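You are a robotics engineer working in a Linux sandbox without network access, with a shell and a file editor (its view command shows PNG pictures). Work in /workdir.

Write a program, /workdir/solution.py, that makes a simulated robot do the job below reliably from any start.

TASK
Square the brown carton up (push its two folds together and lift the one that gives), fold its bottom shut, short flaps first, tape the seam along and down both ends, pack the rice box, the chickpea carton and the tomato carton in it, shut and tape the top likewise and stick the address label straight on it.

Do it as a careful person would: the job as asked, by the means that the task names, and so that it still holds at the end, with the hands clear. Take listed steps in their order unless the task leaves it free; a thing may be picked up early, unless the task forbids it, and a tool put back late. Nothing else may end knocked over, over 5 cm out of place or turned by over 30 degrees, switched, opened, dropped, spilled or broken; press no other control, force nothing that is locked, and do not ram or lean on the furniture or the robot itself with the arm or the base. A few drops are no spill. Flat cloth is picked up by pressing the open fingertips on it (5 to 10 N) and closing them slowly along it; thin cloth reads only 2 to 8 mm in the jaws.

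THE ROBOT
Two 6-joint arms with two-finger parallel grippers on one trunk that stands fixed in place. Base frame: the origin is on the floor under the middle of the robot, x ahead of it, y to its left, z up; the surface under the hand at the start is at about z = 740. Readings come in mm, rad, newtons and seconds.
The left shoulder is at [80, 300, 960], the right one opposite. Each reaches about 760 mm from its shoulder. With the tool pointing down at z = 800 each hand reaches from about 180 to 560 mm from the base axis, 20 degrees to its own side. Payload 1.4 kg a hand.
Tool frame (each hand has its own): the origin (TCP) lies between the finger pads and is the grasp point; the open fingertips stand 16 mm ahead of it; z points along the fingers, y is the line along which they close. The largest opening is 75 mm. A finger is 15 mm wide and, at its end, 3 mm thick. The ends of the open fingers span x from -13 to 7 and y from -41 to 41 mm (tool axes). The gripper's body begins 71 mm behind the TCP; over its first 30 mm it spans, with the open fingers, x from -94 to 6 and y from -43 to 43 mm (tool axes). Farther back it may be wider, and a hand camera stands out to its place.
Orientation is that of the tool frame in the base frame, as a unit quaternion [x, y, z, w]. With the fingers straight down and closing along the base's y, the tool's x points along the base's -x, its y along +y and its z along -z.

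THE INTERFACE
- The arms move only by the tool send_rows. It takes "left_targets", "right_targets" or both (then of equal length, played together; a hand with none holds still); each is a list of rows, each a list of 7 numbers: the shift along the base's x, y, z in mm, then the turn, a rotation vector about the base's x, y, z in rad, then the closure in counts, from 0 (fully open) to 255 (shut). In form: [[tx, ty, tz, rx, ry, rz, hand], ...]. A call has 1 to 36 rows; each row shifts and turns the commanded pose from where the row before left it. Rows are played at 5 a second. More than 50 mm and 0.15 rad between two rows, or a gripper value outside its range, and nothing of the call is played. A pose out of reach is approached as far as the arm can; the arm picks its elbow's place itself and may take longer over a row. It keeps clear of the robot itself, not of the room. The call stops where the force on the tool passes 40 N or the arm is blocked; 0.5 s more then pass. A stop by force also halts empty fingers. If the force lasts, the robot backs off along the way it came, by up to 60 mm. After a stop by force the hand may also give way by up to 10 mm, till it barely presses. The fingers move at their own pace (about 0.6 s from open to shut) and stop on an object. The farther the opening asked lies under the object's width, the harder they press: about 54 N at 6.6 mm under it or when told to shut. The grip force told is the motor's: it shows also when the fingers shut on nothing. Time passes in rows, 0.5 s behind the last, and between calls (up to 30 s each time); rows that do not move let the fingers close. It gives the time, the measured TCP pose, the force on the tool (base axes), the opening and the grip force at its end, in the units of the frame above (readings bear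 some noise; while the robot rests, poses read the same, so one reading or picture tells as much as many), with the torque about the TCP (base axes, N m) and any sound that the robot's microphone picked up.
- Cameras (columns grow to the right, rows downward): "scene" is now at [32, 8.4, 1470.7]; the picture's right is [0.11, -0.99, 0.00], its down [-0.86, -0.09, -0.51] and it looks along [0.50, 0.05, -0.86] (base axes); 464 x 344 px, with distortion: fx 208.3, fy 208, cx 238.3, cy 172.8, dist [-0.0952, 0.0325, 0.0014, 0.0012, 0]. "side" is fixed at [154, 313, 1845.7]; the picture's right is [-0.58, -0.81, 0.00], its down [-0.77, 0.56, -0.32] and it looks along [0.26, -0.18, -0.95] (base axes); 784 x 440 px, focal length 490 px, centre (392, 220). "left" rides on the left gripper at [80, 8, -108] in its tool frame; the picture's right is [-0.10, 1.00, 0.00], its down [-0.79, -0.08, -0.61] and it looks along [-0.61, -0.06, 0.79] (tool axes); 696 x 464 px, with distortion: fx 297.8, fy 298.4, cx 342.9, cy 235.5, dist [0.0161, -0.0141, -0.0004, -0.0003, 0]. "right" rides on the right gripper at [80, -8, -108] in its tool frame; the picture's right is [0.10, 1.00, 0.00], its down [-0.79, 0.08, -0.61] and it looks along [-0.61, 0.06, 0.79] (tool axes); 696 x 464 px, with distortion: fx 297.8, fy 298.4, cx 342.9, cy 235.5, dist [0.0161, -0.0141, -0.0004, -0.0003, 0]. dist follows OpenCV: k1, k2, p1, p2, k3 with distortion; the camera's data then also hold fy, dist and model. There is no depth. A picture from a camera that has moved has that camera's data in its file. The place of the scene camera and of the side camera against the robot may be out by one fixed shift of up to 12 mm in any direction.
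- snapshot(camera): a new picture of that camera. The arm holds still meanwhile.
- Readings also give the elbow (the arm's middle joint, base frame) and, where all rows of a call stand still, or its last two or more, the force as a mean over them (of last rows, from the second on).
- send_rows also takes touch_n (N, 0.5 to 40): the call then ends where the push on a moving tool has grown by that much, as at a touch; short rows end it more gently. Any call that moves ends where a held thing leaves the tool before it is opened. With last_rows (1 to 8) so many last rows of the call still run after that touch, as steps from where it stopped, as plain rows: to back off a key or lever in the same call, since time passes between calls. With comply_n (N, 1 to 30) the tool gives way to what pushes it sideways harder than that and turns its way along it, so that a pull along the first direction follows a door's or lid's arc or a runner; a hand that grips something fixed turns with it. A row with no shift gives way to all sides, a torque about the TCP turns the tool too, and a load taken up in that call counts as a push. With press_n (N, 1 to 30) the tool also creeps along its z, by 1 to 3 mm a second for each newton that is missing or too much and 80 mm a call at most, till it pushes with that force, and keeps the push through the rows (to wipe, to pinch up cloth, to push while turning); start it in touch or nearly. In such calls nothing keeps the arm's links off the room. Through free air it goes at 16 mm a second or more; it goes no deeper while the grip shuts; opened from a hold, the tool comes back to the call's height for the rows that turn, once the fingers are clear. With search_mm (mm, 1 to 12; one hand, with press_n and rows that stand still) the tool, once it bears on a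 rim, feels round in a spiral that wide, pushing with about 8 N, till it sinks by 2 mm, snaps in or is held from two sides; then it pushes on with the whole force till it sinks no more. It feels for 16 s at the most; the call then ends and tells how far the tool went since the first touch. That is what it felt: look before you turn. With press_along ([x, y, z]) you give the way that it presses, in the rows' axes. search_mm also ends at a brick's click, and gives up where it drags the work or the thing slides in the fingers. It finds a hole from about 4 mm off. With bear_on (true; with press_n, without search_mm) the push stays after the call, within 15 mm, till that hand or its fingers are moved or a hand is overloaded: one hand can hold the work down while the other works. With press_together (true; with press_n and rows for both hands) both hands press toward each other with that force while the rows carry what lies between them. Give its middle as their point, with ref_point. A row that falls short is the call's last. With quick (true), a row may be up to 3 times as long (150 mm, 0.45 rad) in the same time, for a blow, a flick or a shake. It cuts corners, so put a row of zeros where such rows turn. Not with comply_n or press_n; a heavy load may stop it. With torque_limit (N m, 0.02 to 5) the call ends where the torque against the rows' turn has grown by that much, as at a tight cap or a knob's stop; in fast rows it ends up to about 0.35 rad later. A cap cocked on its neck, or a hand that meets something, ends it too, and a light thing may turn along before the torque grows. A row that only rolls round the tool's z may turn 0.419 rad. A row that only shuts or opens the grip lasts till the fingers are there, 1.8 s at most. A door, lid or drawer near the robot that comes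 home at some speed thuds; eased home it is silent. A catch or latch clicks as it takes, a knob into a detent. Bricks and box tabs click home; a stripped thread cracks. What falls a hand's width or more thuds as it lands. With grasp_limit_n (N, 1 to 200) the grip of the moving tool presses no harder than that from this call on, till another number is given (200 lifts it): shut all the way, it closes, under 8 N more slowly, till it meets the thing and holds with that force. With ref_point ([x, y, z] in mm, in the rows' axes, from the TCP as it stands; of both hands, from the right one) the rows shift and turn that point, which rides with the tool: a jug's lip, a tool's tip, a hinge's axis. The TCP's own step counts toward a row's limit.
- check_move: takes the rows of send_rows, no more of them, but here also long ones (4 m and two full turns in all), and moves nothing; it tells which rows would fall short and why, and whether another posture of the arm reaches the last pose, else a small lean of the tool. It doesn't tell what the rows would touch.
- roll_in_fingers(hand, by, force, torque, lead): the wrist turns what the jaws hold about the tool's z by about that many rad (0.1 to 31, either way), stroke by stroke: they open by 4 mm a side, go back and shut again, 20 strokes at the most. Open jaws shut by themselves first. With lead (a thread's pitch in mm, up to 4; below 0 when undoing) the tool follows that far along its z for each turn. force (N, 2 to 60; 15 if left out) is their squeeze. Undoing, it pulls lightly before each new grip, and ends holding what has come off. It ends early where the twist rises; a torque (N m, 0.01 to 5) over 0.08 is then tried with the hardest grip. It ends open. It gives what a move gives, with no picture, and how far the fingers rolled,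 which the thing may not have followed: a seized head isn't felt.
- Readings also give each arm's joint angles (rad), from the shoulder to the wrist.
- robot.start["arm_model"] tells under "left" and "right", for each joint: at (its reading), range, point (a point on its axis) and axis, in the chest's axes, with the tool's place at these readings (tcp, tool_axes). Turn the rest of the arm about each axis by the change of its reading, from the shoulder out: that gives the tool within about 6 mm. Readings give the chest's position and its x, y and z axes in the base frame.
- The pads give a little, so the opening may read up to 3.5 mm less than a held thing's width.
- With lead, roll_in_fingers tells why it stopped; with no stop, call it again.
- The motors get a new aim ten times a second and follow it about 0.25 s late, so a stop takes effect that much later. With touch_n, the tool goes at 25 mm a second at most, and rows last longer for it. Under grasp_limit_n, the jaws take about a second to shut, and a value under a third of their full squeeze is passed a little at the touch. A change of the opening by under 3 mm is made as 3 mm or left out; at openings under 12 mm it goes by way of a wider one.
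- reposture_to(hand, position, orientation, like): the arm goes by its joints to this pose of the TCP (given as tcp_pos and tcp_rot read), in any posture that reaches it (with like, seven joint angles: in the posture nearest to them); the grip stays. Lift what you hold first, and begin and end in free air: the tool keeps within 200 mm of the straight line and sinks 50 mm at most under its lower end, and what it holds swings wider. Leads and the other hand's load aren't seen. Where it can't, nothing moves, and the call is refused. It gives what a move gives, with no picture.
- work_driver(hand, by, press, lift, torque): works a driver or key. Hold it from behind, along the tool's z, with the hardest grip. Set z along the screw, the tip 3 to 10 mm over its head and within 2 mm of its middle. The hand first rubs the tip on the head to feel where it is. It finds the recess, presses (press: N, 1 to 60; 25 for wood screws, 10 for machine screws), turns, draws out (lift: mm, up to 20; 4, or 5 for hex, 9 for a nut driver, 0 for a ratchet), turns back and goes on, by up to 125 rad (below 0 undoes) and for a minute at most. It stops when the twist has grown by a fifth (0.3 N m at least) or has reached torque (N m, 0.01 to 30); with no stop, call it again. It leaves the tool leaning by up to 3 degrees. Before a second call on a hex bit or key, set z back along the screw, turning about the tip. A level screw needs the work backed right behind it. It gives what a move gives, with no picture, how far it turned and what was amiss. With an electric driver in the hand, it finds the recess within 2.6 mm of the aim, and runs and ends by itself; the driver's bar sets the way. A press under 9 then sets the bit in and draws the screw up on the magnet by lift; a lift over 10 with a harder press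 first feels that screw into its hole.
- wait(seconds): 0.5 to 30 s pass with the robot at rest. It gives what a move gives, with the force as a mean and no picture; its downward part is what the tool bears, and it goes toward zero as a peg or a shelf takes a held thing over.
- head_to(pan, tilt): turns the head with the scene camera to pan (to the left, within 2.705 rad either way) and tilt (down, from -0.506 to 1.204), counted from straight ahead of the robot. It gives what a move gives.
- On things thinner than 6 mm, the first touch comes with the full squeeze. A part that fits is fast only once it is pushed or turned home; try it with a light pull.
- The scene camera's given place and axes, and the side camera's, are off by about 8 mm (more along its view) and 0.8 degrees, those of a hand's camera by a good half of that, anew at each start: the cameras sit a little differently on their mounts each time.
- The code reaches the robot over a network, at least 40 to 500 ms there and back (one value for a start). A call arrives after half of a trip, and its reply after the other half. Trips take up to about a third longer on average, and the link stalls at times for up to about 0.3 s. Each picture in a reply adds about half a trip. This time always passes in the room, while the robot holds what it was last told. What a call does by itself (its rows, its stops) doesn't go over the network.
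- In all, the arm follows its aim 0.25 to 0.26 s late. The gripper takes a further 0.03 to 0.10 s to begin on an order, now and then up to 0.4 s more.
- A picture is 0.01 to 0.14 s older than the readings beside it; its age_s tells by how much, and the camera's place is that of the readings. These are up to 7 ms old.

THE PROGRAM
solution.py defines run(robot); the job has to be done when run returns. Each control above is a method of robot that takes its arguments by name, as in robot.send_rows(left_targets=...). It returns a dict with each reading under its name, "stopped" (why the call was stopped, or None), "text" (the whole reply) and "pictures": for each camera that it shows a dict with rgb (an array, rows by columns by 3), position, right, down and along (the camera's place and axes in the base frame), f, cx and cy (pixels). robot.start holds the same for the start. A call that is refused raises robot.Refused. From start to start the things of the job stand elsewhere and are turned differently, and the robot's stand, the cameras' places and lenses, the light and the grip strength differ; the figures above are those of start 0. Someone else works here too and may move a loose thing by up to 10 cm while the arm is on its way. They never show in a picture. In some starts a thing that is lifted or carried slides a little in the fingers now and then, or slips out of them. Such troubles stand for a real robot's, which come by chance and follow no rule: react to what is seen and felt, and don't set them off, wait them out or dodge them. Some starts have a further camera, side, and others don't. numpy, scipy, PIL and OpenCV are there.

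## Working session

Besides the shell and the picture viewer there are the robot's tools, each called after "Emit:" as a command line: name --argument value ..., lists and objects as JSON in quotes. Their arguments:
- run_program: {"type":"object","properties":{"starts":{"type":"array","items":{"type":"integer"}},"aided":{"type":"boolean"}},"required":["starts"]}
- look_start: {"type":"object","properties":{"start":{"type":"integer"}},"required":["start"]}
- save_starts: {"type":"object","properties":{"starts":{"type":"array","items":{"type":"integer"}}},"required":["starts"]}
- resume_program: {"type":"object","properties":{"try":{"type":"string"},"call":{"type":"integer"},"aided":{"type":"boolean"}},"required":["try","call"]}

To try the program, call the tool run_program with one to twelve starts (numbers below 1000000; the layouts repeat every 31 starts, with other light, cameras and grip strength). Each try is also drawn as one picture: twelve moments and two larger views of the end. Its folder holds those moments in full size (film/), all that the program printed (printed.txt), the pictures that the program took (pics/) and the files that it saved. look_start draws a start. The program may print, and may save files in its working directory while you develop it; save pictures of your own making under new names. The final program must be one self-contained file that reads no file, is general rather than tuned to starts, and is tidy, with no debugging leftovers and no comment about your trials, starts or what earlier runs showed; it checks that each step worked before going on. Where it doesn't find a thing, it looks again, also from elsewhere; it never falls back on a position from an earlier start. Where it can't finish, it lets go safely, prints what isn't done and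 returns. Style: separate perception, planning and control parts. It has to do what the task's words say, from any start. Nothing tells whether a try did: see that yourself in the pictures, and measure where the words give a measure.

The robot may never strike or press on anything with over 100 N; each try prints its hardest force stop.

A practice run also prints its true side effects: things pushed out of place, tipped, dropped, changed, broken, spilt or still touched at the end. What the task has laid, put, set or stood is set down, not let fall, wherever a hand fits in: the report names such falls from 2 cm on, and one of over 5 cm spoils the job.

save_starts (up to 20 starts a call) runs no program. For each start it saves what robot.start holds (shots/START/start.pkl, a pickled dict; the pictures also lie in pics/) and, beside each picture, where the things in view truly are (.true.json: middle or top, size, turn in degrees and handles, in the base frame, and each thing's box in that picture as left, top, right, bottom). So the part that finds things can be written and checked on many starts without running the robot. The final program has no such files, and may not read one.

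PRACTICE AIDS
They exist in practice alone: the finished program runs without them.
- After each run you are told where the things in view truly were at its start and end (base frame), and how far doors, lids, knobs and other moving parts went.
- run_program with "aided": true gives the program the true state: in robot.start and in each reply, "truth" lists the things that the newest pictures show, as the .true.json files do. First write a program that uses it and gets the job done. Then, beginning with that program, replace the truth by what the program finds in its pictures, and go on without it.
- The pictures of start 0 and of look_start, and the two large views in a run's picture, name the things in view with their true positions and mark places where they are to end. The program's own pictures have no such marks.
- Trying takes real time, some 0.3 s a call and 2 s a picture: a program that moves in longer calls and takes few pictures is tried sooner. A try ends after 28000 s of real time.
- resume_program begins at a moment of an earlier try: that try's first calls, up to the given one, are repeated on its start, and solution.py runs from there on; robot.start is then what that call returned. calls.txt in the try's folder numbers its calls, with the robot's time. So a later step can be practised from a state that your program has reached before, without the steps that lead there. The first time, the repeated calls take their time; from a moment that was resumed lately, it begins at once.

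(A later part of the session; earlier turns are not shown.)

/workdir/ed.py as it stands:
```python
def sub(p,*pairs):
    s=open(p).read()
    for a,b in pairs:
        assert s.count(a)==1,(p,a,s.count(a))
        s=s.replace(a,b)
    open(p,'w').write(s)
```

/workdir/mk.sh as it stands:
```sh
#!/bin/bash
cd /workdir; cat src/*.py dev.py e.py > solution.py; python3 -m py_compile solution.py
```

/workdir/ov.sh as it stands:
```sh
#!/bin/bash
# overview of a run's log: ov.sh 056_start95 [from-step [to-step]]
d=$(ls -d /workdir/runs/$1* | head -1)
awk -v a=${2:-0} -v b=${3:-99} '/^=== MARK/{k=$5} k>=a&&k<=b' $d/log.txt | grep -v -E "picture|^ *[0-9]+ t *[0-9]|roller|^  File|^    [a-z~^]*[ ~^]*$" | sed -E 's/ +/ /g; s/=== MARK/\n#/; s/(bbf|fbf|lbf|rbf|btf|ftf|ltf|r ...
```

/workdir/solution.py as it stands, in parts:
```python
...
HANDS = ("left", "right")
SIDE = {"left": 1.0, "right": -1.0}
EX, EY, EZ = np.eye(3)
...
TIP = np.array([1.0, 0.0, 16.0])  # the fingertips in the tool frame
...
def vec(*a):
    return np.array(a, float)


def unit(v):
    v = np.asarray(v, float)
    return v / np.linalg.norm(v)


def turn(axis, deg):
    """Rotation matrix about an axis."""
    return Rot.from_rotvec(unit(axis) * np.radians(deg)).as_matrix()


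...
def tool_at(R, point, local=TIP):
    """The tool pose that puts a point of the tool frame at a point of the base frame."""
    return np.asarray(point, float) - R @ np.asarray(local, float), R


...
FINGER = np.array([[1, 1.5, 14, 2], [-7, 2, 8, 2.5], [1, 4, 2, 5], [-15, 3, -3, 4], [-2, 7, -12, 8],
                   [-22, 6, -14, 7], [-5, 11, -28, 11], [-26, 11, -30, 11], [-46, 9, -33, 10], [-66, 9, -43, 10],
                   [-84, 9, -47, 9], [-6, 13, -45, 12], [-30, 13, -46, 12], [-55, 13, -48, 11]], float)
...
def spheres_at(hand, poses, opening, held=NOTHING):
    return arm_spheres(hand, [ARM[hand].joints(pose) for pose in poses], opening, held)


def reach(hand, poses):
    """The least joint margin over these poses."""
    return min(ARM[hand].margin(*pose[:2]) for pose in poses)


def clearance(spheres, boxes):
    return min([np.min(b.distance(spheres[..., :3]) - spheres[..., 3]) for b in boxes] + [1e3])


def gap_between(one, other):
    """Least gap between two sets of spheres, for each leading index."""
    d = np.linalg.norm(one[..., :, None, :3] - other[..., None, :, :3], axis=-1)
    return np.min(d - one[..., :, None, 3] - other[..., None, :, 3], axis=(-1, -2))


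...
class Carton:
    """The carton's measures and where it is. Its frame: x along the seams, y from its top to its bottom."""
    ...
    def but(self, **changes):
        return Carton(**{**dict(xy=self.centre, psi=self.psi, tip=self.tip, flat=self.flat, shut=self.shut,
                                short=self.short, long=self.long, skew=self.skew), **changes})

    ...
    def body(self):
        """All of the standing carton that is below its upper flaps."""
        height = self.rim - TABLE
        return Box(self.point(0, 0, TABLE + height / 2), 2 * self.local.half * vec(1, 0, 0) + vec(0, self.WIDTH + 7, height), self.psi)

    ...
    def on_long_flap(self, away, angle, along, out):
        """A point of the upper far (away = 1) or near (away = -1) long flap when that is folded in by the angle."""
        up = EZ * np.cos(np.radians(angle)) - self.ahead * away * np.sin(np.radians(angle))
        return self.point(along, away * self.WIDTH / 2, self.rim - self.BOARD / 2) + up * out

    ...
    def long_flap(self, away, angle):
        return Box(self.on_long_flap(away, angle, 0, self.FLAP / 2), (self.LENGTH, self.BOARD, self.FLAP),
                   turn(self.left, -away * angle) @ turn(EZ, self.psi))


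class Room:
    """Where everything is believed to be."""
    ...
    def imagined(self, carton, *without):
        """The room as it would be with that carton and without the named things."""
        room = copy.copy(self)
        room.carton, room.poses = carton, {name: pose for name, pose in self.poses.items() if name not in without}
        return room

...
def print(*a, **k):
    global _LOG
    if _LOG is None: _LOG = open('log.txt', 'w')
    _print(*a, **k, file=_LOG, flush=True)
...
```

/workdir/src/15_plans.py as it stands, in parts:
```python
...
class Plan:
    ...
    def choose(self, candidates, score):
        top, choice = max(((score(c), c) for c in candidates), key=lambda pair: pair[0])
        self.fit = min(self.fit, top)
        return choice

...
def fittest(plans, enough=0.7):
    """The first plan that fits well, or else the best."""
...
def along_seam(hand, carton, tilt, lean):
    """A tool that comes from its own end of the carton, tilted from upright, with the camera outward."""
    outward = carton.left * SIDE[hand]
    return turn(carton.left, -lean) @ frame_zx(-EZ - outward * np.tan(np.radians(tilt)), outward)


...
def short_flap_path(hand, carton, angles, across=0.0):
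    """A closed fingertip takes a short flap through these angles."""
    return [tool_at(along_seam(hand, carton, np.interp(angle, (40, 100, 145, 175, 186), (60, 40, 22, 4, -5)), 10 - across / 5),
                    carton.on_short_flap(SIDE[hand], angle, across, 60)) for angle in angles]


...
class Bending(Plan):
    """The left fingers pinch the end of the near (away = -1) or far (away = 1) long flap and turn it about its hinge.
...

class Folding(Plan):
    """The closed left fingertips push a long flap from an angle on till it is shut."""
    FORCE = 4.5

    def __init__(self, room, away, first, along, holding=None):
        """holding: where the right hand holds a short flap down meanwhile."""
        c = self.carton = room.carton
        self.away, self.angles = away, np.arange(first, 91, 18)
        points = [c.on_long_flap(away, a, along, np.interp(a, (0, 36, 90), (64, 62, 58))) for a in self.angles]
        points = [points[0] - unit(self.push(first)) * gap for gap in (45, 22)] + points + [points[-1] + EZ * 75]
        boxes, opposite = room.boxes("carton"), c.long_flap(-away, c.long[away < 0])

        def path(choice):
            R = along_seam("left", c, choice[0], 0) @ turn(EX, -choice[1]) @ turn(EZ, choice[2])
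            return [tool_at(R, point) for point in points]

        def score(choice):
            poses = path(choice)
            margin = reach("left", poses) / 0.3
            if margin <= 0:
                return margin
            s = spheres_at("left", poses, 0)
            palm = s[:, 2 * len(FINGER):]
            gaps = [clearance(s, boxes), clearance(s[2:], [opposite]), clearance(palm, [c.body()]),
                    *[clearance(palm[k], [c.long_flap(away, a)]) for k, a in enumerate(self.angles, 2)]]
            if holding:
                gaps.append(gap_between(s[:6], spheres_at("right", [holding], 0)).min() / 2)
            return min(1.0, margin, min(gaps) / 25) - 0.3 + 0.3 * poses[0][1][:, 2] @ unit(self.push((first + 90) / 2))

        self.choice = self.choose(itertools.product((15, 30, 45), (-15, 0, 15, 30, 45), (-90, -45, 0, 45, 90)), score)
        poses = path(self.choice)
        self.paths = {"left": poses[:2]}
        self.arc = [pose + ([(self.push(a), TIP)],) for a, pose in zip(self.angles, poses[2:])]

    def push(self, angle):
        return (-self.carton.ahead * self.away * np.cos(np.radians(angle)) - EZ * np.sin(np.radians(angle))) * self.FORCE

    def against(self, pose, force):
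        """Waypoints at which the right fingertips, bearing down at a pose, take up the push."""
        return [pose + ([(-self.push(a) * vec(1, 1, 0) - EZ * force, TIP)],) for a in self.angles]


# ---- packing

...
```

```bash
cd /workdir && cat src/14_eyes.py
```

```text
# ---------------------------------------------------------------- perception: finding the things

# The cameras are checked on the robot itself: on its top, and on the end of a finger (tool frame, y from its pad).
PLATFORM = Box((45, 0, 892), (224, 816, 0)).corners()[::2]
FINGER_END = np.array([(5.4, 0, 16), (-2.7, 0, 16), (5.4, 2.6, 16), (-26, 0, -10), (6, 7.6, -10), (6, 0, -10)])
COLOUR_OF = {RICE: "orange", CHICKPEA: "yellow", TOMATO: "red"}
STRIPE = 9.0  # an item's face is pale along one edge


def appearance(name, pose, size):
    """Pairs of a colour and the solids that show it, each hiding those before it; the last is the sharpest."""
    def box(centre, measures):
        return Box(centre, measures).moved(pose).corners()

    if name == GUN:
        roll = compose(pose, (GUN_PARTS[1].centre, np.eye(3)))
        return [("orange", [disc(roll[0], 55, roll[1], 48)]),
                ("red", [box((-89, -16.7, 0), (128, 23, 34)), disc(roll[0] + 26 * roll[1][:, 2], 37, roll[1])])]
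    if name == FEEDER:
        return [("dark", [box((0, 26, -39), (106, 108, 72))]), ("white", [box((0, 0, 0), LABEL + (0,))[::2]])]
    return [(COLOUR_OF[name], [box((0, 0, 0), size)])]


def layers_of(name, pose, size, evidence):
    """The same with the evidence for each colour; an item also has to stand out from what is around it."""
    layers = [(evidence[colour], solids) for colour, solids in appearance(name, pose, size)]
    if name in ITEMS:
        return [(-layers[0][0], [Box((0, 0, 0), size + vec(44, 44, 0)).moved(pose).corners()])] + layers
    return layers


def evidence_for(name, colours, rim):
    if name in ITEMS:
        return {COLOUR_OF[name]: colours.filled(COLOUR_OF[name], rim, rim)}
    if name == FEEDER:
        return {"dark": colours["dark"], "white": colours.filled("white", rim + 3)}
    return {colour: colours.filled(colour, 3) for colour in ("orange", "red")}


def placed(x):
    """A pose from x, y, heading and height, and from two tilts if they are given."""
    return vec(x[0], x[1], x[3]), turn(EZ, x[2]) @ pose_of([0, 0, 0, *x[4:], 0, 0, 0])[1]


def parameters(pose):
    return vec(pose[0][0], pose[0][1], heading(pose[1][:, 0]), pose[0][2])


class Eyes:
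    """Looks with the head's camera and the hands' ones, and tells the room what it finds."""
    TILT = 1.1

    def __init__(self, hands, room):
        self.hands, self.room = hands, room
        self.mounts, self.greys, self.pan = {}, {}, None
        self.brown = None  # where the scene camera sees the carton's colour without the carton

    def scene(self, pan=0.0):
        if pan != self.pan:
            self.hands.robot.head_to(pan=pan, tilt=self.TILT)
            self.count()  # DEV
            self.pan = pan
        picture = self.hands.picture("scene")
        if "scene" not in self.mounts:
            self.check_head(View(picture, 1.0))
        view = View(picture, 1.0, self.mounts["scene"])
        return view, Colours(view, view.covered(self.arms(), 10), self.greys["scene"])

    def hand_view(self, hand):
        view = View(self.hands.picture(hand), 0.6, self.mounts[hand])
        return view, Colours(view, self.behind_fingers(view, hand), self.greys[hand])

    def behind_fingers(self, view, hand):
        return view.covered(self.hands.spheres(hand)[:2 * len(FINGER) + 12], 1)

    def arms(self):
        """Spheres that fill both arms down to their feet."""
        found = []
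        for hand in HANDS:
            spheres, base = self.hands.spheres(hand), np.append(ARM[hand].base, 45)
            found += [spheres, np.linspace(spheres[-1], base, 6)[1:], base + np.outer((-40, 70), (0, 0, 1, 0))]
        return np.vstack(found)

    # ---- the first look

    def survey(self):
        self.mounts.pop("scene", None)
        view, colours = self.scene()
        self.room.edge = self.table_edge(view, colours)
        self.room.carton = self.flat_carton(view, colours)
        self.room.poses.clear()
        for name in (GUN, FEEDER, *ITEMS):
            self.find(name, (view, colours))
        things = self.room.carton.solids() + [solid for name in self.room.poses for solid in self.solids(name)]
        before_table = view.on_level(view.pixels(), TABLE)[..., 0] < self.room.edge + 6
        brown = (colours["card"] > -0.2) & colours.known & (cv2.dilate(view.mask(things), np.ones((9, 9))) == 0)
        self.brown = before_table | (cv2.dilate(brown.astype(np.uint8), np.ones((3, 3))) > 0)

    def check_head(self, view):
        warm, hidden = view.rgb @ vec(1.5, 0, -1), view.covered(self.arms(), 0) | ~view.inside
        evidence = (1.7 - warm / np.median(warm[~hidden & (view.mask([PLATFORM]) > 0)])) * ~hidden
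        self.calibrate("scene", view, hidden, evidence, [PLATFORM], (7, 7, 10, 0.6, 0.6, 0.6))

    def check_hand(self, hand):
        view, (p, R) = View(self.hands.picture(hand), 0.6), self.hands.pose(hand)
        ends = [(FINGER_END + EY * self.hands.opening(hand) / 2) * vec(1, side, 1) @ R.T + p for side in (1, -1)]
        self.calibrate(hand, view, self.behind_fingers(view, hand) | ~view.inside, -1.2 * np.log(view.rgb.sum(2) + 20),
                       ends, (4, 4, 5, 0.45, 0.45, 0.45))

    def calibrate(self, camera, view, hidden, evidence, solids, leeway):
        """Finds how a camera sits on its mount, and how it shows the grey table."""
        def shown(error):
            p, R = compose(compose(view.told, inverse(pose_of(error))), inverse(view.told))
            return [solid @ R.T + p for solid in solids]

        mount, found = snap(view, evidence.astype(np.float32), shown, np.zeros(6), leeway, 13)
        print('   mount', camera, mount, round(found, 2))  # DEV
        pixels = view.rgb[(view.mask([Box((520, 0, TABLE), (300, 900, 0)).corners()]) > 0) & ~hidden]
        warm = (pixels[:, 0] - pixels[:, 2]) / (pixels[:, 0] + pixels[:, 2] + 10)
        pixels = pixels[warm < np.percentile(warm, 10) + 0.08]
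        self.greys[camera] = np.median(pixels[pixels[:, 1] > 0.7 * np.median(pixels[:, 1])], 0)
        self.mounts[camera] = mount if found > 0.25 else np.zeros(6)

    @staticmethod
    def table_edge(view, colours):
        share = np.mean(view.sample(colours["grey"], grid((206, -400, TABLE), 2 * EX, 4 * EY, 140, 200)) > 0, 1)
        return 206.0 + 2 * np.argmax(np.minimum(share[:-12], share[12:]) > 0.15)

    def flat_carton(self, view, colours):
        card, grey = colours["card"], colours["grey"]

        def look(x):
            carton = Carton(x[:2], x[2], flat=True)
            return [(grey, [Box(carton.box.centre, 2 * carton.box.half + (50, 50, 0), x[2]).corners()]), (card, carton.solids())]

        _, mean, x = search(view, look, [(450, 80, psi) for psi in range(50, 135, 8)], 70)
        x, found = snap(view, card, lambda x: look(x)[1][1], x, (20, 20, 5), 7)
        print('   flat carton', x, round(mean, 2), round(found, 2))  # DEV
        if mean < 0.4 or found < 0.35:
            raise Failure("the flat carton is not to be seen")
        return Carton(x[:2], x[2], flat=True)

    # ---- loose things

    def solids(self, name):
        return [solid for _, solids in appearance(name, self.room.poses[name], self.room.sizes.get(name)) for solid in solids]

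    def find(self, name, sight=None):
        """Looks for a thing all over the table; the head turns if it does not show straight ahead."""
        for pan in (0.0, 0.6, -0.6):
            if self.locate(name, *(sight if sight and not pan else self.scene(pan))):
                return
        raise Failure("the %s is not to be seen" % name)

    def locate(self, name, view, colours):
        room, size = self.room, self.room.sizes.get(name)
        height = TABLE + (GUN_HEIGHT if name == GUN else FEEDER_HEIGHT if name == FEEDER else size[2] / 2)
        others = [solid for other in (GUN, FEEDER) if other != name and other in room.poses for solid in self.solids(other)]
        free = (view.mask(others + (room.carton.solids() if room.carton_in_way else [])) == 0) \
            & (np.abs(view.on_level(view.pixels(), height)[..., 0] - room.edge - 250) < 310)
        evidence = {colour: image * free for colour, image in evidence_for(name, colours, 2).items()}

        def look(x):
            return layers_of(name, placed(x), size, evidence)

        turns = range(-175, 180 if name == GUN else 0, 10)
        x = search(view, look, [(450, y, yaw, height) for y in (-450, 0, 450) for yaw in turns], 90)[2]
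        _, mean, x = search(view, look, [x + vec(0, 0, yaw, 0) for yaw in range(-12, 13, 3)], 6)
        x, _ = snap(view, look(x)[-1][0], lambda x: look(x)[-1][1], x, (10, 10, 4, 0.01), 3)
        self.told(name, x, mean, size)  # DEV
        if mean < {GUN: 0.3, FEEDER: 0.45}.get(name, 0.55):
            return False
        if name in ITEMS and name in room.poses:
            before = heading(room.poses[name][1][:, 0])
            x[2] = before + wrap(x[2] - before, 180)
        room.poses[name] = placed(x)
        return True

    def close_up(self, hand, name):
        """A thing's pose as the hand's readings would have it, or None if it is not about where it was thought to be."""
        view, colours = self.hand_view(hand)
        size, evidence, guess = self.room.sizes.get(name), evidence_for(name, colours, 10), parameters(self.room.poses[name])
        _, mean, x = search(view, lambda x: layers_of(name, placed(x), size, evidence),
                            [guess + vec(0, 0, yaw, 0) for yaw in (-12, -6, 0, 6, 12)], 40)
        if name in ITEMS:
            size, evidence = size - STRIPE * EY, {COLOUR_OF[name]: colours.filled(COLOUR_OF[name], 5)}
        evidence = layers_of(name, placed(x), size, evidence)[-1][0]

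        def solids(x):
            return appearance(name, placed(x), size)[-1][1]

        x, found = snap(view, evidence, solids, np.append(x, (0, 0)), (12, 12, 6, 2 if name == GUN else 6, 1.5, 1.5), 15)
        p, R = placed(x)
        if name in ITEMS:
            pale = [np.median(view.sample(view.rgb, grid(p + R @ (size * vec(-0.3, side / 2, 0.5) + side * 3 * EY), R[:, 0] * 2,
                                                          R[:, 1] * side, 30, 4))[..., 2]) for side in (1, -1)]
            p = p + R[:, 1] * STRIPE / 2 * np.sign(pale[0] - pale[1])
        self.told(name, np.concatenate([p[:2], x[2:]]), mean, found)  # DEV
        if mean < 0.3 or found < 0.3 or np.linalg.norm(x[:2] - guess[:2]) > 35:
            return None
        return p, turn(EZ, x[2])

    def share(self, hand, colour, solid):
        """How much of a solid shows a colour to a hand's camera."""
        view, colours = self.hand_view(hand)
        return np.sum((colours.filled(colour, 5) > 0) * view.mask([solid])) / max(view.mask([solid]).sum(), 1)

    # ---- the carton

    def card(self, view, colours):
        things = view.mask([solid for name in self.room.poses for solid in self.solids(name)])
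        return colours["card"] * (~self.brown & (things == 0))

    def fit_carton(self, view, evidence, carton, reach=45, again=2):
        """The carton where it shows best near its expected place: the evidence for it, whether it is plain, and the carton."""
        def at(x):
            return carton.but(xy=x[:2], psi=x[2], skew=x[3])

        def solids(x):
            return at(x).solids()

        skews = (8, 22) if carton.may_lean else (0,)
        guesses = [(*carton.centre[:2], carton.psi + yaw * reach / 45, skew) for yaw in (0, -9, 9, -20, 20) for skew in skews]
        x = search(view, lambda x: [(evidence, solids(x))], guesses, reach)[2]
        x, found = snap(view, evidence, solids, x, (10, 10, 4, 15), 6)
        score, mean, _ = slide(view, [(evidence, solids(x))], 0)
        self.told_carton(at(x), x, score, mean, found)  # DEV
        if abs(x[2] - carton.psi) > 14 and again:
            return self.fit_carton(view, evidence, at(x), reach, again - 1)
        return score, mean > 0.45 and found > 0.35, at(x)

    def find_carton(self, *states):
        """Finds the carton in the likeliest of these states. Gives the number of that one, or None if it does not show."""
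        view, colours = self.scene()
        evidence = self.card(view, colours)
        fits = [self.fit_carton(view, evidence, state) for state in states or [self.room.carton]]
        best = int(np.argmax([score for score, _, _ in fits]))
        if not fits[best][1]:
            return None
        self.room.carton = fits[best][2]
        return best

    def carton_moved(self):
        """Whether the carton, which the arms may hide in part, is clearly elsewhere than it was seen before."""
        view, colours = self.scene()
        evidence, before = self.card(view, colours), self.room.carton
        there = self.fit_carton(view, evidence, before, 0)
        score, _, now = self.fit_carton(view, evidence, before)
        return now.distance(before) > 14 and (score > there[0] + 0.05 * abs(score) or there[1] and there[2].distance(before) > 14)

    def find_roller(self, carton, centre):
        """How far ahead of the seam the gun's roller is, by the black end that it turns to the camera."""
        view = self.scene()[0]

        def arc(radius, angles):
            return [(carton.left * np.sin(a) - EZ * np.cos(a)) * radius - carton.ahead * 25 for a in np.radians(angles)]

        places = grid(centre - carton.left * 18 - carton.ahead * 30, carton.left * 1.5, carton.ahead * 1.5, 25, 41)
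        light = np.log(view.rgb[..., 0] + 8)
        black, beside = ([view.sample(light, places + d) for d in points] for points in (
            arc(6, (-70, -25, 25, 70)), arc(21, (-60, -30, 0, 30, 60))))
        contrast = cv2.GaussianBlur(np.mean(beside, 0) - np.mean(black, 0), (5, 5), 0) * (1 - 0.25 * np.linspace(-1, 1, 41) ** 2)
        best = np.unravel_index(np.argmax(contrast), contrast.shape)
        self.told_roller(carton, places[best], contrast[best])  # DEV
        return carton.offsets(places[best])[1] if contrast[best] > 0.5 else None

    def taped_share(self):
        """How much of the upper seam has tape on both its sides."""
        view, c = self.scene()[0], self.room.carton
        r, _, b = np.moveaxis(view.sample(view.rgb, grid(c.point(-108, -60, c.rim), c.left * 4, c.ahead * 3, 55, 41))
                              / self.greys["scene"], -1, 0)
        warm = (r - b) / (r + b + 0.08)
        share = np.mean(warm[:, 17:24].mean(1) > np.median(warm[:, [0, 1, 39, 40]]) + 0.13)
        print('   taped', round(share, 2))  # DEV
        return share

    def find_label(self):
        """The label's offsets on the carton's top and its angle to the seam, or None if it is not there."""
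        view, colours = self.scene()
        c, white = self.room.carton, colours.filled("white", 5)

        def solids(x):
            return appearance(FEEDER, placed([*x, c.rim]), None)[-1][1]

        white = np.where(view.mask(c.solids()) > 0, white, -1).astype(np.float32)
        _, mean, x = search(view, lambda x: [(white, solids(x))], [(*c.centre[:2], c.psi + yaw) for yaw in range(0, 180, 10)], 30)
        x, _ = snap(view, white, solids, x, (10, 10, 6), 3)
        found = np.append(c.offsets(np.append(x[:2], 0))[:2], wrap(x[2] - c.psi - 90, 180))
        print('   label', found, round(mean, 2))  # DEV
        return found if mean > 0.4 else None
```

```bash
cd /workdir && cat src/10_shapes.py; cat t62.py; ./ov.sh 068_start133 3 9 1500; ./ov.sh 068_start124 5 9 2500
```

```text
# ---------------------------------------------------------------- planning: shapes and clearance

class Box:
    """An oriented box; axes is a rotation matrix or a heading in degrees."""

    def __init__(self, centre, size, axes=0.0):
        self.centre, self.half = np.array(centre, float), np.array(size, float) / 2
        self.axes = turn(EZ, axes) if np.isscalar(axes) else axes

    @property
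    def pose(self):
        return self.centre, self.axes

    def distance(self, points):
        d = np.abs((points - self.centre) @ self.axes) - self.half
        return np.linalg.norm(np.maximum(d, 0), axis=-1) + np.minimum(d.max(-1), 0)

    def corners(self):
        return self.centre + (np.array(list(itertools.product((-1, 1), repeat=3))) * self.half) @ self.axes.T

    def moved(self, pose):
        """This box, given in the frame of a pose, in the base frame."""
        return Box(pose[0] + pose[1] @ self.centre, 2 * self.half, pose[1] @ self.axes)

    def spheres(self):
        """Rows of centre and radius that fill the box."""
        r = np.clip(self.half.min(), 10, 22)
        spans = [np.linspace(-max(h - r, 0), max(h - r, 0), int(np.ceil(h / r))) for h in self.half]
        centres = self.centre + np.array(list(itertools.product(*spans))) @ self.axes.T
        return np.column_stack([centres, np.full(len(centres), r * 1.1)])


def compose(pose, local):
    return pose[0] + pose[1] @ local[0], pose[1] @ local[1]


def inverse(pose):
    return -pose[1].T @ pose[0], pose[1].T


def raised(pose, height):
    return pose[0] + EZ * height, pose[1]


def tool_at(R, point, local=TIP):
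    """The tool pose that puts a point of the tool frame at a point of the base frame."""
    return np.asarray(point, float) - R @ np.asarray(local, float), R


def heading(direction):
    return np.degrees(np.arctan2(direction[1], direction[0]))


# Spheres (x, y, z, radius) in the tool frame; a finger's y counts outward from its pad.
FINGER = np.array([[1, 1.5, 14, 2], [-7, 2, 8, 2.5], [1, 4, 2, 5], [-15, 3, -3, 4], [-2, 7, -12, 8],
                   [-22, 6, -14, 7], [-5, 11, -28, 11], [-26, 11, -30, 11], [-46, 9, -33, 10], [-66, 9, -43, 10],
                   [-84, 9, -47, 9], [-6, 13, -45, 12], [-30, 13, -46, 12], [-55, 13, -48, 11]], float)
PALM = np.array([[x, y, -65, 13] for x in (-7, -32, -56, -81) for y in (-30, 0, 30)]
                + [[-44, 0, z, 29] for z in (-95, -120, -145, -166)] + [[-80, 0, -88, 17]]
                + [[x, 0, -116, 9] for x in (0, 20, 40, 60)] + [[85, 0, -113, 19]], float)
NOTHING = np.zeros((0, 4))
ARM = {h: ArmModel(h) for h in HANDS}


def arm_spheres(hand, q, opening, held=NOTHING):
    """Spheres that fill a hand, what it holds, its wrist and forearm, at joint angles (any leading shape)."""
    p, R, elbow, j4, wrist = ARM[hand].links(q)
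    outer = FINGER + vec(0, opening / 2, 0, 0)
    local = np.vstack([outer, outer * vec(1, -1, 1, 1), PALM, held])
    across = np.cross(EZ, wrist - ARM[hand].base)
    back = np.cross((wrist - j4) / 74, across / np.linalg.norm(across, axis=-1, keepdims=True))
    links = [wrist + 45 * back, wrist + 68 * back, (wrist + j4) / 2 + 35 * back] + \
            [j4 + (elbow - j4) * k for k in np.linspace(0, 1, 6)]
    centres = np.concatenate([p[..., None, :] + local[:, :3] @ np.swapaxes(R, -1, -2), np.stack(links, -2)], -2)
    radii = np.concatenate([local[:, 3], [33, 33, 30, 42, 42, 42, 42, 45, 48]])
    return np.concatenate([centres, np.broadcast_to(radii[:, None], centres.shape[:-1] + (1,))], -1)


def spheres_at(hand, poses, opening, held=NOTHING):
    return arm_spheres(hand, [ARM[hand].joints(pose) for pose in poses], opening, held)


def reach(hand, poses):
    """The least joint margin over these poses."""
    return min(ARM[hand].margin(*pose[:2]) for pose in poses)


def clearance(spheres, boxes):
    return min([np.min(b.distance(spheres[..., :3]) - spheres[..., 3]) for b in boxes] + [1e3])


def gap_between(one, other):
    """Least gap between two sets of spheres, for each leading index."""
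    d = np.linalg.norm(one[..., :, None, :3] - other[..., None, :, :3], axis=-1)
    return np.min(d - one[..., :, None, 3] - other[..., None, :, 3], axis=(-1, -2))


def route(hand, start, end, opening, held, boxes, other, room=40.0):
    """Joint angles from start to end that keep clear of the boxes and of the other arm's spheres."""
    def gaps(q):
        s = arm_spheres(hand, q, opening, held)
        return np.stack([np.min(b.distance(s[..., :3]) - s[..., 3], -1) for b in boxes] + [gap_between(s, other)], -1)

    def line(a, b):
        return np.linspace(a, b, int(np.abs(b - a).max() / 0.07) + 2)

    limits, ends = ARM[hand].RANGE, np.array([start, end])
    at_ends = gaps(ends) - 2

    def free(q):
        away = np.abs(q[:, None] - ends).max(-1)[..., None] * 60
        return np.all(gaps(q) >= np.minimum(room, np.min(at_ends + away, 1)), -1)

    if free(line(start, end)).all():
        return line(start, end)[1:]
    rng = np.random.default_rng(0)
    around = start + (end - start) * rng.choice([0, 0.5, 1], (420, 1))
    nodes = around + rng.normal(size=(420, 6)) * vec(0.6, 0.6, 0.6, 1, 0.7, 0.7) * rng.uniform(0.1, 1, (420, 1))
    nodes = np.clip(nodes, limits[:, 0] + 0.12, limits[:, 1] - 0.12)
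    nodes = np.vstack([ends, nodes[free(nodes)]])
    cost = np.linalg.norm((nodes[:, None] - nodes) * vec(1, 1, 1, 0.6, 0.5, 0.3), axis=-1) ** 1.2 + 0.15
    passed = set()
    for _ in range(600):
        before, path = dijkstra(cost, indices=1, return_predecessors=True)[1], [0]
        if before[0] < 0:
            break
        while path[-1] != 1:
            path.append(before[path[-1]])
        for edge in zip(path, path[1:]):
            if edge not in passed and not free(line(nodes[edge[0]], nodes[edge[1]])).all():
                cost[edge] = cost[edge[::-1]] = 0
                break
            passed.add(edge)
        else:
            return np.vstack([line(nodes[i], nodes[j])[1:] for i, j in zip(path, path[1:])])
    return route(hand, start, end, opening, held, boxes, other, room - 15) if room > 20 else None
import sys,pickle,glob,os,time
os.makedirs('/tmp/dry_t',exist_ok=True); os.chdir('/tmp/dry_t')
exec(open('/workdir/solution.py').read())
import builtins; print=builtins.print
room=Room(); room.edge=228
def B(c,a):
    p=Bending(room.imagined(c),a); return '%5.2f t%d r%d'%(p.fit,p.tilt,p.roll)
def F(c,*a):
    p=Folding(room.imagined(c),*a); return '%5.2f %s'%(p.fit,p.choice)
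for xy,psi in (((462,-112),95.5),((470,-100),92),((490,-90),100),((435,0),90),((435,-40),95)):
    c=Carton(xy,psi,tip=90,short=92); d=c.but(long=(40,40))
    print(xy,psi,B(c,-1),B(c,1),'|',F(d,-1,36,40),F(d,1,36,40))
for xy,psi in (((420,0),90),((450,0),90),((430,-40),90),((430,-40),97),((460,-100),95)):
    c=Carton(xy,psi,tip=270,shut=1,short=92); hold=short_flap_path("right", c, [97], 28)[0]; d=c.but(long=(50,40)); r=room.imagined(c.but(short=-38))
    print(xy,psi,B(c,-1),B(c,1),'|',F(c,-1,0,-25,hold),F(d,1,36,40),'pack',*['%.2f'%max(o[0] for o in Packing.options(r,n)) for n in ITEMS],'%.2f %.2f'%(Spreading(r).fit,Creasing(r, np.linspace(-65, 85, 9), 28).fit))
|# 68 step 3 stand it bottom up t 121| Standing 0.47| moved=False tip 0 [479.7 16. ] 87.1 skew 11 (5547 0.81 0.83) (5546 0.81 0.84) ERR [ 2.5 19.5] -2.8 miss 28 lw=73 rw=73| SLIP [254.7 253.9 253.1 240.5]| C=0 tip 0 [435.6 25.3] 89.1 skew 10 (6056 0.85 0.57) (5313 0.65 0.37) ERR [-8.7 18. ] -4.1 miss 30 lw=72 rw=72| C=0 tip 0 [436.1 26.9] 88.6 skew 10 (6015 0.84 0.74) (5172 0.63 0.35) ERR [-7.8 5.3] -5.0 miss 16 |!!! Dropped('the carton has left the hands')| Standing 0.44| moved=False tip 0 [433.9 22.5] 89.0 skew 9 (6034 0.84 0.74) (6034 0.84 0.74) ERR [-10.1 5.7] -4.2 miss 30 lw=72 rw=72| SLIP [256.1 254.4 254.4 251.6 236.8]| C=0 tip 0 [404.2 58.7] 110.7 skew 23 (6573 0.83 0.79) (6575 0.83 0.79) (6265 0.80 0.57) (6266 0.80 0.56) ERR [-20.8 38.3] -2.2 miss 42 lw=62 rw=62| C=0 tip 0 [404.5 59.3] 110.0 skew 23 (6507 0.83 0.78) (6507 0.83 0.78) (6172 0.79 0.58) (6167 0.78 0.55) ERR [-14.6 23.4] -1.0 miss 27 lw=62|!!! Dropped('the carton has left the hands')| Standing -2.79|!!! Failure('no way found for standing')|!!! 99, in steps| mark(J, k, name); J.persist(step, tries)| return step()| self.transfer(lambda: Standing(room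, place.standing))| H, = self.hands, self.approach(planner)| = planner().checked()| raise Failure("no way found for " + type(self).__name__.lower())|<run_path>.Failure: no way found for standing||

|# 118 step 5 fold the long bottom flaps t 221| Folding 0.57| moved=False tip 90 [380.5 -0.3] 90.1 (1977 0.62 0.75) (1977 0.62 0.75) ERR [ 0.4 -0.2] -0.9 miss 2 lbf=105 lw=87 rbf=105 rw=87| given 0.0| peek [14.9 22.5] -18.3 tilt 105 fbf=4 lbf=95 lw=87 rbf=95 rw=87| given 3.0505959457015255| peek [65.2 41.4] -46.4 tilt 90 lbf=95 lw=87 rbf=95 rw=87| given 2.84585969706875| peek [65.2 41.4] -46.4 tilt 90 lbf=95 lw=87 rbf=95 rw=87| peek [65.2 41.4] -46.4 tilt 90 lbf=95 lw=87 rbf=95 rw=87|!!! Failure('a long flap is not under the fingertips')| Folding 0.57| moved=True tip 90 [419.5 68.7] 157.5 (1338 0.41 0.13) (2105 0.66 0.27) (2167 0.68 0.27) (2231 0.72 0.47) ERR [ -1.3 -27. ] 108.4 miss 188 lbf=95 lw=87 rbf=95 rw=87| C=0 tip 90 [422.3 97.8] 52.0 (4252 0.78 0.86) (4264 0.79 0.87) ERR [ 0.6 -0.1] -0.7 miss 1 lbf=95 lw=87| Folding 0.93| moved=False tip 90 [421.5 97.5] 52.4 (3691 0.78 0.83) (3691 0.78 0.83) ERR [0.9 1.6] 0.2 miss 3 lbf=95 lw=87 rbf=95 rw=87| given 0.0| peek [ 9.6 18.8] -11.9 tilt 109 fbf=5 lbf=94 lw=87 rbf=95 rw=87| given 6.1796892295211| peek [ 5.5 32.9] -9.6 tilt 108 btf=10 fbf=41 lbf=92 lw=89 rbf=94 rw=89| given 22.453137000166237| peek [ 9.6 13.8] -5.1 tilt 90 fbf=90 ftf=4 lbf=92 lw=87 rbf=94 rw=87| peek [ 9.6 13.8] -5.1 tilt 90 fbf=90 ftf=4 lbf=92 lw=87 rbf=94 rw=87| C=0 tip 90 [437.2 101.4] 44.4 (50.0, 0.0) (4194 0.81 0.80) ERR [-1.4 0.4] -1.8 miss 1 fbf=50 | Folding 0.93| moved=False tip 90 [437. 101.2] 44.6 (50.0, 0.0) (4224 0.82 0.84) (4224 0.82 0.84) ERR [0.9 2.8] -0.7 miss 3 fbf=50 lbf=92 lw=87 rbf=94 rw=87| given 0.0| peek [-0.3 -6.8] 0.6 tilt 89 bbf=8 fbf=50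 lbf=92 lw=88 rbf=94 rw=88| given -4.242004040517965| peek [ 2.4 -12.8] 1.9 tilt 90 bbf=24 fbf=50 ftf=6 lbf=92 lw=90 rbf=94 rw=90| given -7.984275490284768| peek [ 2.6 -12.4] 1.8 tilt 90 bbf=90 fbf=50 ftf=6 lbf=92 lw=90 rbf=94 rw=90| peek [ 2.3 -15.5] 3.4 tilt 90 bbf=90 fbf=50 ftf=4 lbf=92 lw=87 rbf=94 rw=87| C=0 tip 90 [431.4 111.9] 48.2 (50.0, 50.0) (3679 0.80 0.87) (3086 0.59 0.58) ERR [-2.3 1.4] -0.6 miss 1 fbf=50 lbf=92 lw=87
# 177 step 6 tape the bottom t 347| Carrying 0.89| moved=False tip 90 [432.9 112.2] 47.9 (50.0, 50.0) (3693 0.83 0.88) (3693 0.83 0.88) ERR [0.9 3.2] -0.5 miss 2 bbf=49 fbf=50 lbf=92 lw=87 rbf=94 rw=87| spans [245 244 244 244 244]| C=0 tip 90 [ 463.9 -109. ] 100.7 (50.0, 50.0) (3742 0.78 0.80) ERR [-0.1 3. ] 0.6 miss 2 bbf=49 fbf=49 lbf=92 lw=87 rbf=94 rw=87| saw tape [ 278 -545 18] [0.81] ERR [2.9 8.7 0. ] 0| C=0 tip 90 [ 463.4 -106.7] 101.0 (50.0, 50.0) (3694 0.77 0.73) ERR [-0.6 3.9] 0.6 miss 1 fbf=49 rbf=94 rw=87| Taking 1.0| saw tape [ 273 -567 16] [0.81, 0.86] ERR [ -2.4 -13.2 0.6] -3| saw tape [ 273 -566 16] [0.6, 0.78] ERR [ -1.6 -12.3 -0.6] -3| Taping 0.73| ROLLER seen [-214.6 5.7 -175.8] 0.5 true [-210. 8.2 -169.7] carton off [-5.3 -0.7] -1.0| ROLLER seen [-175.8 1.1 -0.2] 0.87 true [-172.6 1.2 5.7] carton off [-5.2 -1.1] -1.0| rests 0.5999982583833798| saw tape [ 284 -525 24] [0.81] ERR [ 3.1 9. -0. ] 1| C=0 tip 90 [465.1 -97.1] 97.2 (50.0, 50.0) (3637 0.78 0.76) ERR [0.3 5.3] -0.5 miss 0 rbf=94| Taking 1.0| saw tape [ 279 -546 19] [0.84, 0.84] ERR [ -1.5 -11.6 0.3] -3| saw tape [ 279 -545 19] [0.66, 0.77] ERR [ -1.6 -11. -1.1] -3| Taping 0.83| ROLLER seen [-215.5 4.1 -175.8] 0.86 true [-211.8 4.6 -171.9] carton off [-6.3 -1.6] 0.5| ROLLER seen [-172. 0. 0.9] 1.04 true [-170.9 -0.6 2.7] carton off [-6.3 -1.6] 0.5| ROLLER seen [-120.2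 1.5 12. ] 1.08 true [-118. 4.5 13.2] carton off [-6.9 -4.8] 0.4| peek [-6.6 -6.8] 0.4 tilt 90 bbf=90 fbf=90 ftf=4 lbf=93 lw=87| rests -1.8999999328859758| saw tape [ 297 -502 30] [0.79] ERR [ 2.7 8.3 -0. ] 1| C=0 tip 90 [ 465.4 -100.3] 97.0 (3812 0.83 0.70) ERR [0.5 2.1] -0.6 miss 0 rbf=94| Taking 1.0| saw tape [ 294 -522 24] [0.86, 0.87] ERR [ 0.2 -11.6 0.5] -3| saw tape [ 294 -521 25] [0.69, 0.78] ERR [ -0.3 -11.3 -1.1] -3| Taping 0.84| ROLLER seen [-212.9 12.2 -175.8] 0.66 true [-213.4 11.1 -171.2] carton off [-3.1 -1.3] 0.6| ROLLER seen [-165.2 -3.7 0.4] 1.08 true [-171.3 0.3 -1.7] carton off [-3.4 -2.4] 0.7|!!! step, tries)| return step()| strip.run()| self.first_half()| self.feel(0, (wall, tail, nose, self.RIGHT_WALL))| self.correct(axis, *steps[-1][:2])||
```

```bash
cd /workdir && awk '/^=== MARK/{k=$5} k>=6' runs/068_start124*/log.txt | grep -v picture | sed -E 's/ +/ /g' | cut -c1-190 | grep -n -E "roller|ROLLER|!!!|heard|FORCE|TOUCH|peek" | head -90
```

```text
30: roller [-210.5 0.8 -158.1] off [-4. 0. 10.]
31:202 t399.8 | r [525 -401 933] e[0. 0. 0.] r[0 0 0] F[0 1 0] o21.9 TOUCH1r
32: roller [-202.6 -0.3 -169.3] off [-4. 0. 10.]
33: ROLLER seen [-214.6 5.7 -175.8] 0.5 true [-210. 8.2 -169.7] carton off [-5.3 -0.7] -1.0
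35: roller [-186.6 3.4 10.3] off [-4. -6. 16.5]
41: roller [-163.8 2.6 -0.2] off [-4. -6. 16.5]
42: ROLLER seen [-175.8 1.1 -0.2] 0.87 true [-172.6 1.2 5.7] carton off [-5.2 -1.1] -1.0
44: roller [-165. 2.9 -58.5] off [-4. -4.5 16.5]
46: roller [-136.1 4.4 -57.4] off [-4. -4.5 16.5]
48: roller [-115.9 -5.2 -54.1] off [-10.6 -4.5 16.5]
50:!!! Failure('the roller is not on the carton')
55:219 t434.7 | r [242 -576 765] e[0. 0. 0.] r[0 0 0] F[1 0 0] o21.9 TOUCH1r
74: roller [-208.2 0.2 -157.7] off [-4. 0. 10.]
75:235 t471.9 | r [507 -395 932] e[0. 0. 0.] r[0 0 0] F[-1 1 0] o21.9 right OUT: row 2 (row 2: joint 4 at its end; short by 10.0 mm and 0.0 rad) ; TOUCH2r
76: roller [-205. 2.6 -171.2] off [-4. 0. 10.]
77: ROLLER seen [-215.5 4.1 -175.8] 0.86 true [-211.8 4.6 -171.9] carton off [-6.3 -1.6] 0.5
79: roller [-184.5 1.1 12.9] off [-4. -1.5 14.5]
85: roller [-161.5 1.5 0.9] off [-4. -1.5 14.5]
86: ROLLER seen [-172. 0. 0.9] 1.04 true [-170.9 -0.6 2.7] carton off [-6.3 -1.6] 0.5
88: roller [-161.5 2.5 -57.6] off [-4. 0. 14.5]
90: roller [-134.7 4.6 -57.6] off [-4. 0. 14.5]
92: roller [-117.6 -3.5 -53.6] off [-9.2 0. 14.5]
93:247 t496.6 | r [493 -287 1114] e[5.4 -22.8 -16.4] r[-8 2 -6] F[0 -5 -5] o21.9 heard: rip, rip
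94: roller [-132.4 0.6 -10.9] off [ 8.6 0. 14.5]
96: roller [-135.6 3.3 0.7] off [ 8.6 0. 14.5]
98: roller [-120.6 2.4 23.3] off [ 8.6 0. 14.5]
99:250 t503.4 | r [491 -288 1099] e[4.1 -0.7 21.4] r[2 -4 -1] F[-1 -2 6] o21.9 heard: rip
100: roller [-121.7 1.5 7.2] off [ 8.6 0. 14.5]
101: ROLLER seen [-120.2 1.5 12. ] 1.08 true [-118. 4.5 13.2] carton off [-6.9 -4.8] 0.4
102:252 t507.8 | r [474 -164 1110] e[4.6 -2.6 23.3] r[1 -5 -1] F[-1 -1 3] o21.9 heard: rip
103: roller [-58.5 -1.6 7.9] off [ 8.6 -0. 9.7]
104: peek [-6.6 -6.8] 0.4 tilt 90 bbf=90 btf=-2 bw=92 fbf=90 ftf=4 lbf=93 ltf=0 lw=87
107:256 t518.9 | r [456 15 1069] e[1.8 -4.3 -4. ] r[-3 0 0] F[0 0 -1] o21.9 heard: rip
108: roller [-32.8 -0.1 -7.9] off [ 8.6 -0. 9.7]
109:257 t520.5 | r [463 -31 1188] e[-0.5 2.8 -18.4] r[2 3 0] F[2 1 -4] o21.9 heard: snap
110:!!! Failure('the roller is not on the carton')
115:262 t534.0 | r [255 -557 762] e[0. 0. 0.] r[0 0 0] F[0 0 -1] o21.9 TOUCH1r
133: roller [-209. -0.2 -158.1] off [-4. 0. 10.]
134:277 t564.9 | r [507 -398 934] e[0. 0. 0.] r[0 0 0] F[0 0 1] o21.9 TOUCH1r
135: roller [-203.9 0.2 -168.7] off [-4. 0. 10.]
136: ROLLER seen [-212.9 12.2 -175.8] 0.66 true [-213.4 11.1 -171.2] carton off [-3.1 -1.3] 0.6
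138: roller [-186.4 1.6 12. ] off [ -4. -12. 17.]
144: roller [-162.2 0.8 0.4] off [ -4. -12. 17.]
145: ROLLER seen [-165.2 -3.7 0.4] 1.08 true [-171.3 0.3 -1.7] carton off [-3.4 -2.4] 0.7
147: roller [-163.3 1. -59.8] off [-4. -7.5 17. ]
149: roller [-135. 2.6 -57.7] off [-4. -7.5 17. ]
151: roller [-117. -5.1 -52.7] off [-9.5 -7.5 17. ]
153:!!! Failure('the roller is not on the carton')
154:!!! step, tries)
171: raise Failure("the roller is not on the carton")
172:<run_path>.Failure: the roller is not on the carton
```

```bash
cd /workdir && cat ed.py && cat > /tmp/p1.py <<'EOF'
import sys; sys.path.insert(0,'/workdir')
from ed import sub
import re
p='/workdir/src/15_plans.py'; s=open(p).read()
a=s.index('class Folding(Plan):'); b=s.index('# ---- packing')
s=s[:a]+'''class Folding(Plan):
    """Closed fingertips push a long flap from an angle on till it is shut."""
    FORCE = 4.5

    def __init__(self, room, hand, away, first, along, holding=None):
        """holding: where the right hand holds a short flap down meanwhile."""
        c = self.carton = room.carton
        self.hand, self.away, self.angles = hand, away, np.arange(first, 91, 18)
        points = [c.on_long_flap(away, a, along, np.interp(a, (0, 36, 90), (64, 62, 54))) for a in self.angles]
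        points = [points[0] - unit(self.push(first)) * gap for gap in (45, 22)] + points + [points[-1] + EZ * 75]
        boxes, opposite = room.boxes("carton"), c.long_flap(-away, c.long[away < 0])

        def path(choice):
            R = along_seam(hand, c, choice[0], 0) @ turn(EX, -SIDE[hand] * choice[1]) @ turn(EZ, choice[2])
            return [tool_at(R, point) for point in points]

        def score(choice):
            poses = path(choice)
            margin = reach(hand, poses) / 0.3
            if margin <= 0:
                return margin
            s = spheres_at(hand, poses, 0)
            palm = s[:, 2 * len(FINGER):]
            gaps = [clearance(s, boxes), clearance(s[2:], [opposite]), clearance(palm, [c.body()]),
                    *[clearance(palm[k], [c.long_flap(away, a)]) for k, a in enumerate(self.angles, 2)]]
            if holding:
                gaps.append(gap_between(s[:6], spheres_at("right", [holding], 0)).min() / 2)
            return min(1.0, margin, min(gaps) / 25) - 0.3 + 0.3 * poses[0][1][:, 2] @ unit(self.push((first + 90) / 2))

        self.choice = self.choose(itertools.product((15, 30, 45), (-15, 0, 15, 30, 45), (-90, -45, 0, 45, 90)), score)
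        poses = path(self.choice)
        self.paths = {hand: poses[:2]}
        self.arc = [pose + ([(self.push(a), TIP)],) for a, pose in zip(self.angles, poses[2:])]

    def push(self, angle):
        return (-self.carton.ahead * self.away * np.cos(np.radians(angle)) - EZ * np.sin(np.radians(angle))) * self.FORCE

    def against(self, pose, force):
        """Waypoints at which the right fingertips, bearing down at a pose, take up the push."""
        return [pose + ([(-self.push(a) * vec(1, 1, 0) - EZ * force, TIP)],) for a in self.angles]


def pressing_home(room, away):
    """The easiest way to push a bent long flap shut."""
    return fittest((Folding(room, hand, away, 36, SIDE[hand] * along) for along in (40, 75) for hand in HANDS), 0.5)


'''+s[b:]
open(p,'w').write(s)
EOF
python3 /tmp/p1.py; ./mk.sh; cat > t62.py <<'EOF'
import sys,pickle,glob,os,time
os.makedirs('/tmp/dry_t',exist_ok=True); os.chdir('/tmp/dry_t')
exec(open('/workdir/solution.py').read())
import builtins; print=builtins.print
room=Room(); room.edge=228
def B(c,a):
    p=Bending(room.imagined(c),a); return '%5.2f t%d r%d'%(p.fit,p.tilt,p.roll)
def F(c,*a):
    p=Folding(room.imagined(c),*a); return '%5.2f %s'%(p.fit,p.choice)
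for xy,psi in (((462,-112),95.5),((470,-100),92),((490,-90),100),((464,-109),101)):
    c=Carton(xy,psi,tip=90,short=92); d=c.but(long=(50,40))
    print(xy,psi,B(c,-1),B(c,1),'|',*[F(d,h,1,36,SIDE[h]*al) for h in HANDS for al in (40,75)])
for xy,psi in (((420,0),90),((450,0),90),((470,0),90),((460,-100),95)):
    c=Carton(xy,psi,tip=270,shut=1,short=92); hold=short_flap_path("right", c, [97], 28)[0]; d=c.but(long=(50,40))
    print(xy,psi,B(c,1),'|',F(c,'left',-1,0,-25,hold),'|',*[F(d,h,1,36,SIDE[h]*al) for h in HANDS for al in (40,75)])
EOF
python3 t62.py
```

```text
def sub(p,*pairs):
    s=open(p).read()
    for a,b in pairs:
        assert s.count(a)==1,(p,a,s.count(a))
        s=s.replace(a,b)
    open(p,'w').write(s)
(462, -112) 95.5  1.00 t0 r1  1.00 t0 r1 | -0.02 (30, 30, -90)  0.46 (45, 15, -90)  0.11 (15, 30, 90)  0.12 (15, 30, 90)
(470, -100) 92  0.90 t0 r1  0.68 t0 r1 | -0.01 (30, 30, 0)  0.09 (30, 30, -90)  0.11 (15, 30, 90)  0.12 (15, 30, 90)
(490, -90) 100  1.00 t0 r1  1.00 t0 r1 | -0.02 (30, 30, -90)  0.13 (45, 15, -45) -0.15 (15, 30, 90) -0.01 (15, 45, -45)
(464, -109) 101  1.00 t0 r1  1.00 t0 r1 |  0.14 (45, 15, -45)  0.79 (45, 15, -90)  0.11 (15, 30, 90)  0.12 (15, 30, 90)
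(420, 0) 90  0.91 t20 r-1 |  0.76 (30, 30, 45) |  0.77 (30, 15, -90)  0.91 (15, 15, -90)  0.77 (30, 15, 90)  0.91 (15, 15, 90)
(450, 0) 90  0.84 t20 r-1 |  0.86 (15, 45, 45) |  0.45 (30, 15, -45)  0.45 (30, 15, -45)  0.45 (30, 15, 45)  0.45 (30, 15, 45)
(470, 0) 90  0.62 t20 r-1 |  0.86 (15, 45, 45) |  0.11 (15, 30, -90)  0.12 (15, 30, -90)  0.11 (15, 30, 90)  0.12 (15, 30, 90)
(460, -100) 95  0.25 t30 r1 |  0.86 (15, 45, 45) |  0.22 (45, 15, -45)  0.64 (45, 15, -90)  0.11 (15, 30, 90)  0.12 (15, 30, 90)
```

```bash
cd /workdir && python3 - <<'EOF'
from ed import sub
sub('src/15_plans.py',('itertools.product((15, 30, 45), (-15, 0, 15, 30, 45), (-90, -45, 0, 45, 90)), score)','itertools.product((15, 30, 45, 58), (-15, 0, 15, 30, 45), (-90, -45, 0, 45, 90)), score)'))
sub('t62.py',("*[F(d,h,1,36,SIDE[h]*al) for h in HANDS for al in (40,75)])\nfor","*[F(d,'left',1,36,al) for al in (40,75,85)], F(d.but(long=(40,40)),'left',-1,36,40),F(d.but(long=(40,40)),'left',-1,36,75))\nfor"),
 ("*[F(d,h,1,36,SIDE[h]*al) for h in HANDS for al in (40,75)])\n","*[F(d,'left',1,36,al) for al in (40,75,85)])\n"))
EOF
./mk.sh; python3 t62.py
```

```text
(462, -112) 95.5  1.00 t0 r1  1.00 t0 r1 | -0.01 (58, 0, 0)  0.58 (58, 15, -90)  0.66 (58, 15, -90)  0.99 (15, 30, 45)  0.99 (15, 30, -45)
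(470, -100) 92  0.90 t0 r1  0.68 t0 r1 | -0.01 (30, 30, 0)  0.09 (30, 30, -90)  0.23 (45, 30, -90)  0.99 (15, 30, 45)  0.99 (15, 30, -45)
(490, -90) 100  1.00 t0 r1  1.00 t0 r1 | -0.01 (58, 15, 90)  0.26 (58, 0, 0)  0.37 (58, 0, 0)  0.99 (15, 30, 45)  0.99 (15, 30, 0)
(464, -109) 101  1.00 t0 r1  1.00 t0 r1 |  0.14 (45, 15, -45)  0.79 (45, 15, -90)  0.85 (45, 15, -90)  0.98 (15, 45, -90)  0.99 (15, 30, 0)
(420, 0) 90  0.91 t20 r-1 |  0.76 (30, 30, 45) |  0.77 (30, 15, -90)  0.91 (15, 15, -90)  0.91 (15, 15, -90)
(450, 0) 90  0.84 t20 r-1 |  0.86 (15, 45, 45) |  0.45 (30, 15, -45)  0.45 (30, 15, -45)  0.45 (30, 15, -45)
(470, 0) 90  0.62 t20 r-1 |  0.86 (15, 45, 45) |  0.11 (15, 30, -90)  0.12 (15, 30, -90)  0.27 (15, 30, -90)
(460, -100) 95  0.25 t30 r1 |  0.86 (15, 45, 45) |  0.22 (45, 15, -45)  0.64 (45, 15, -90)  0.68 (58, 15, -90)
```

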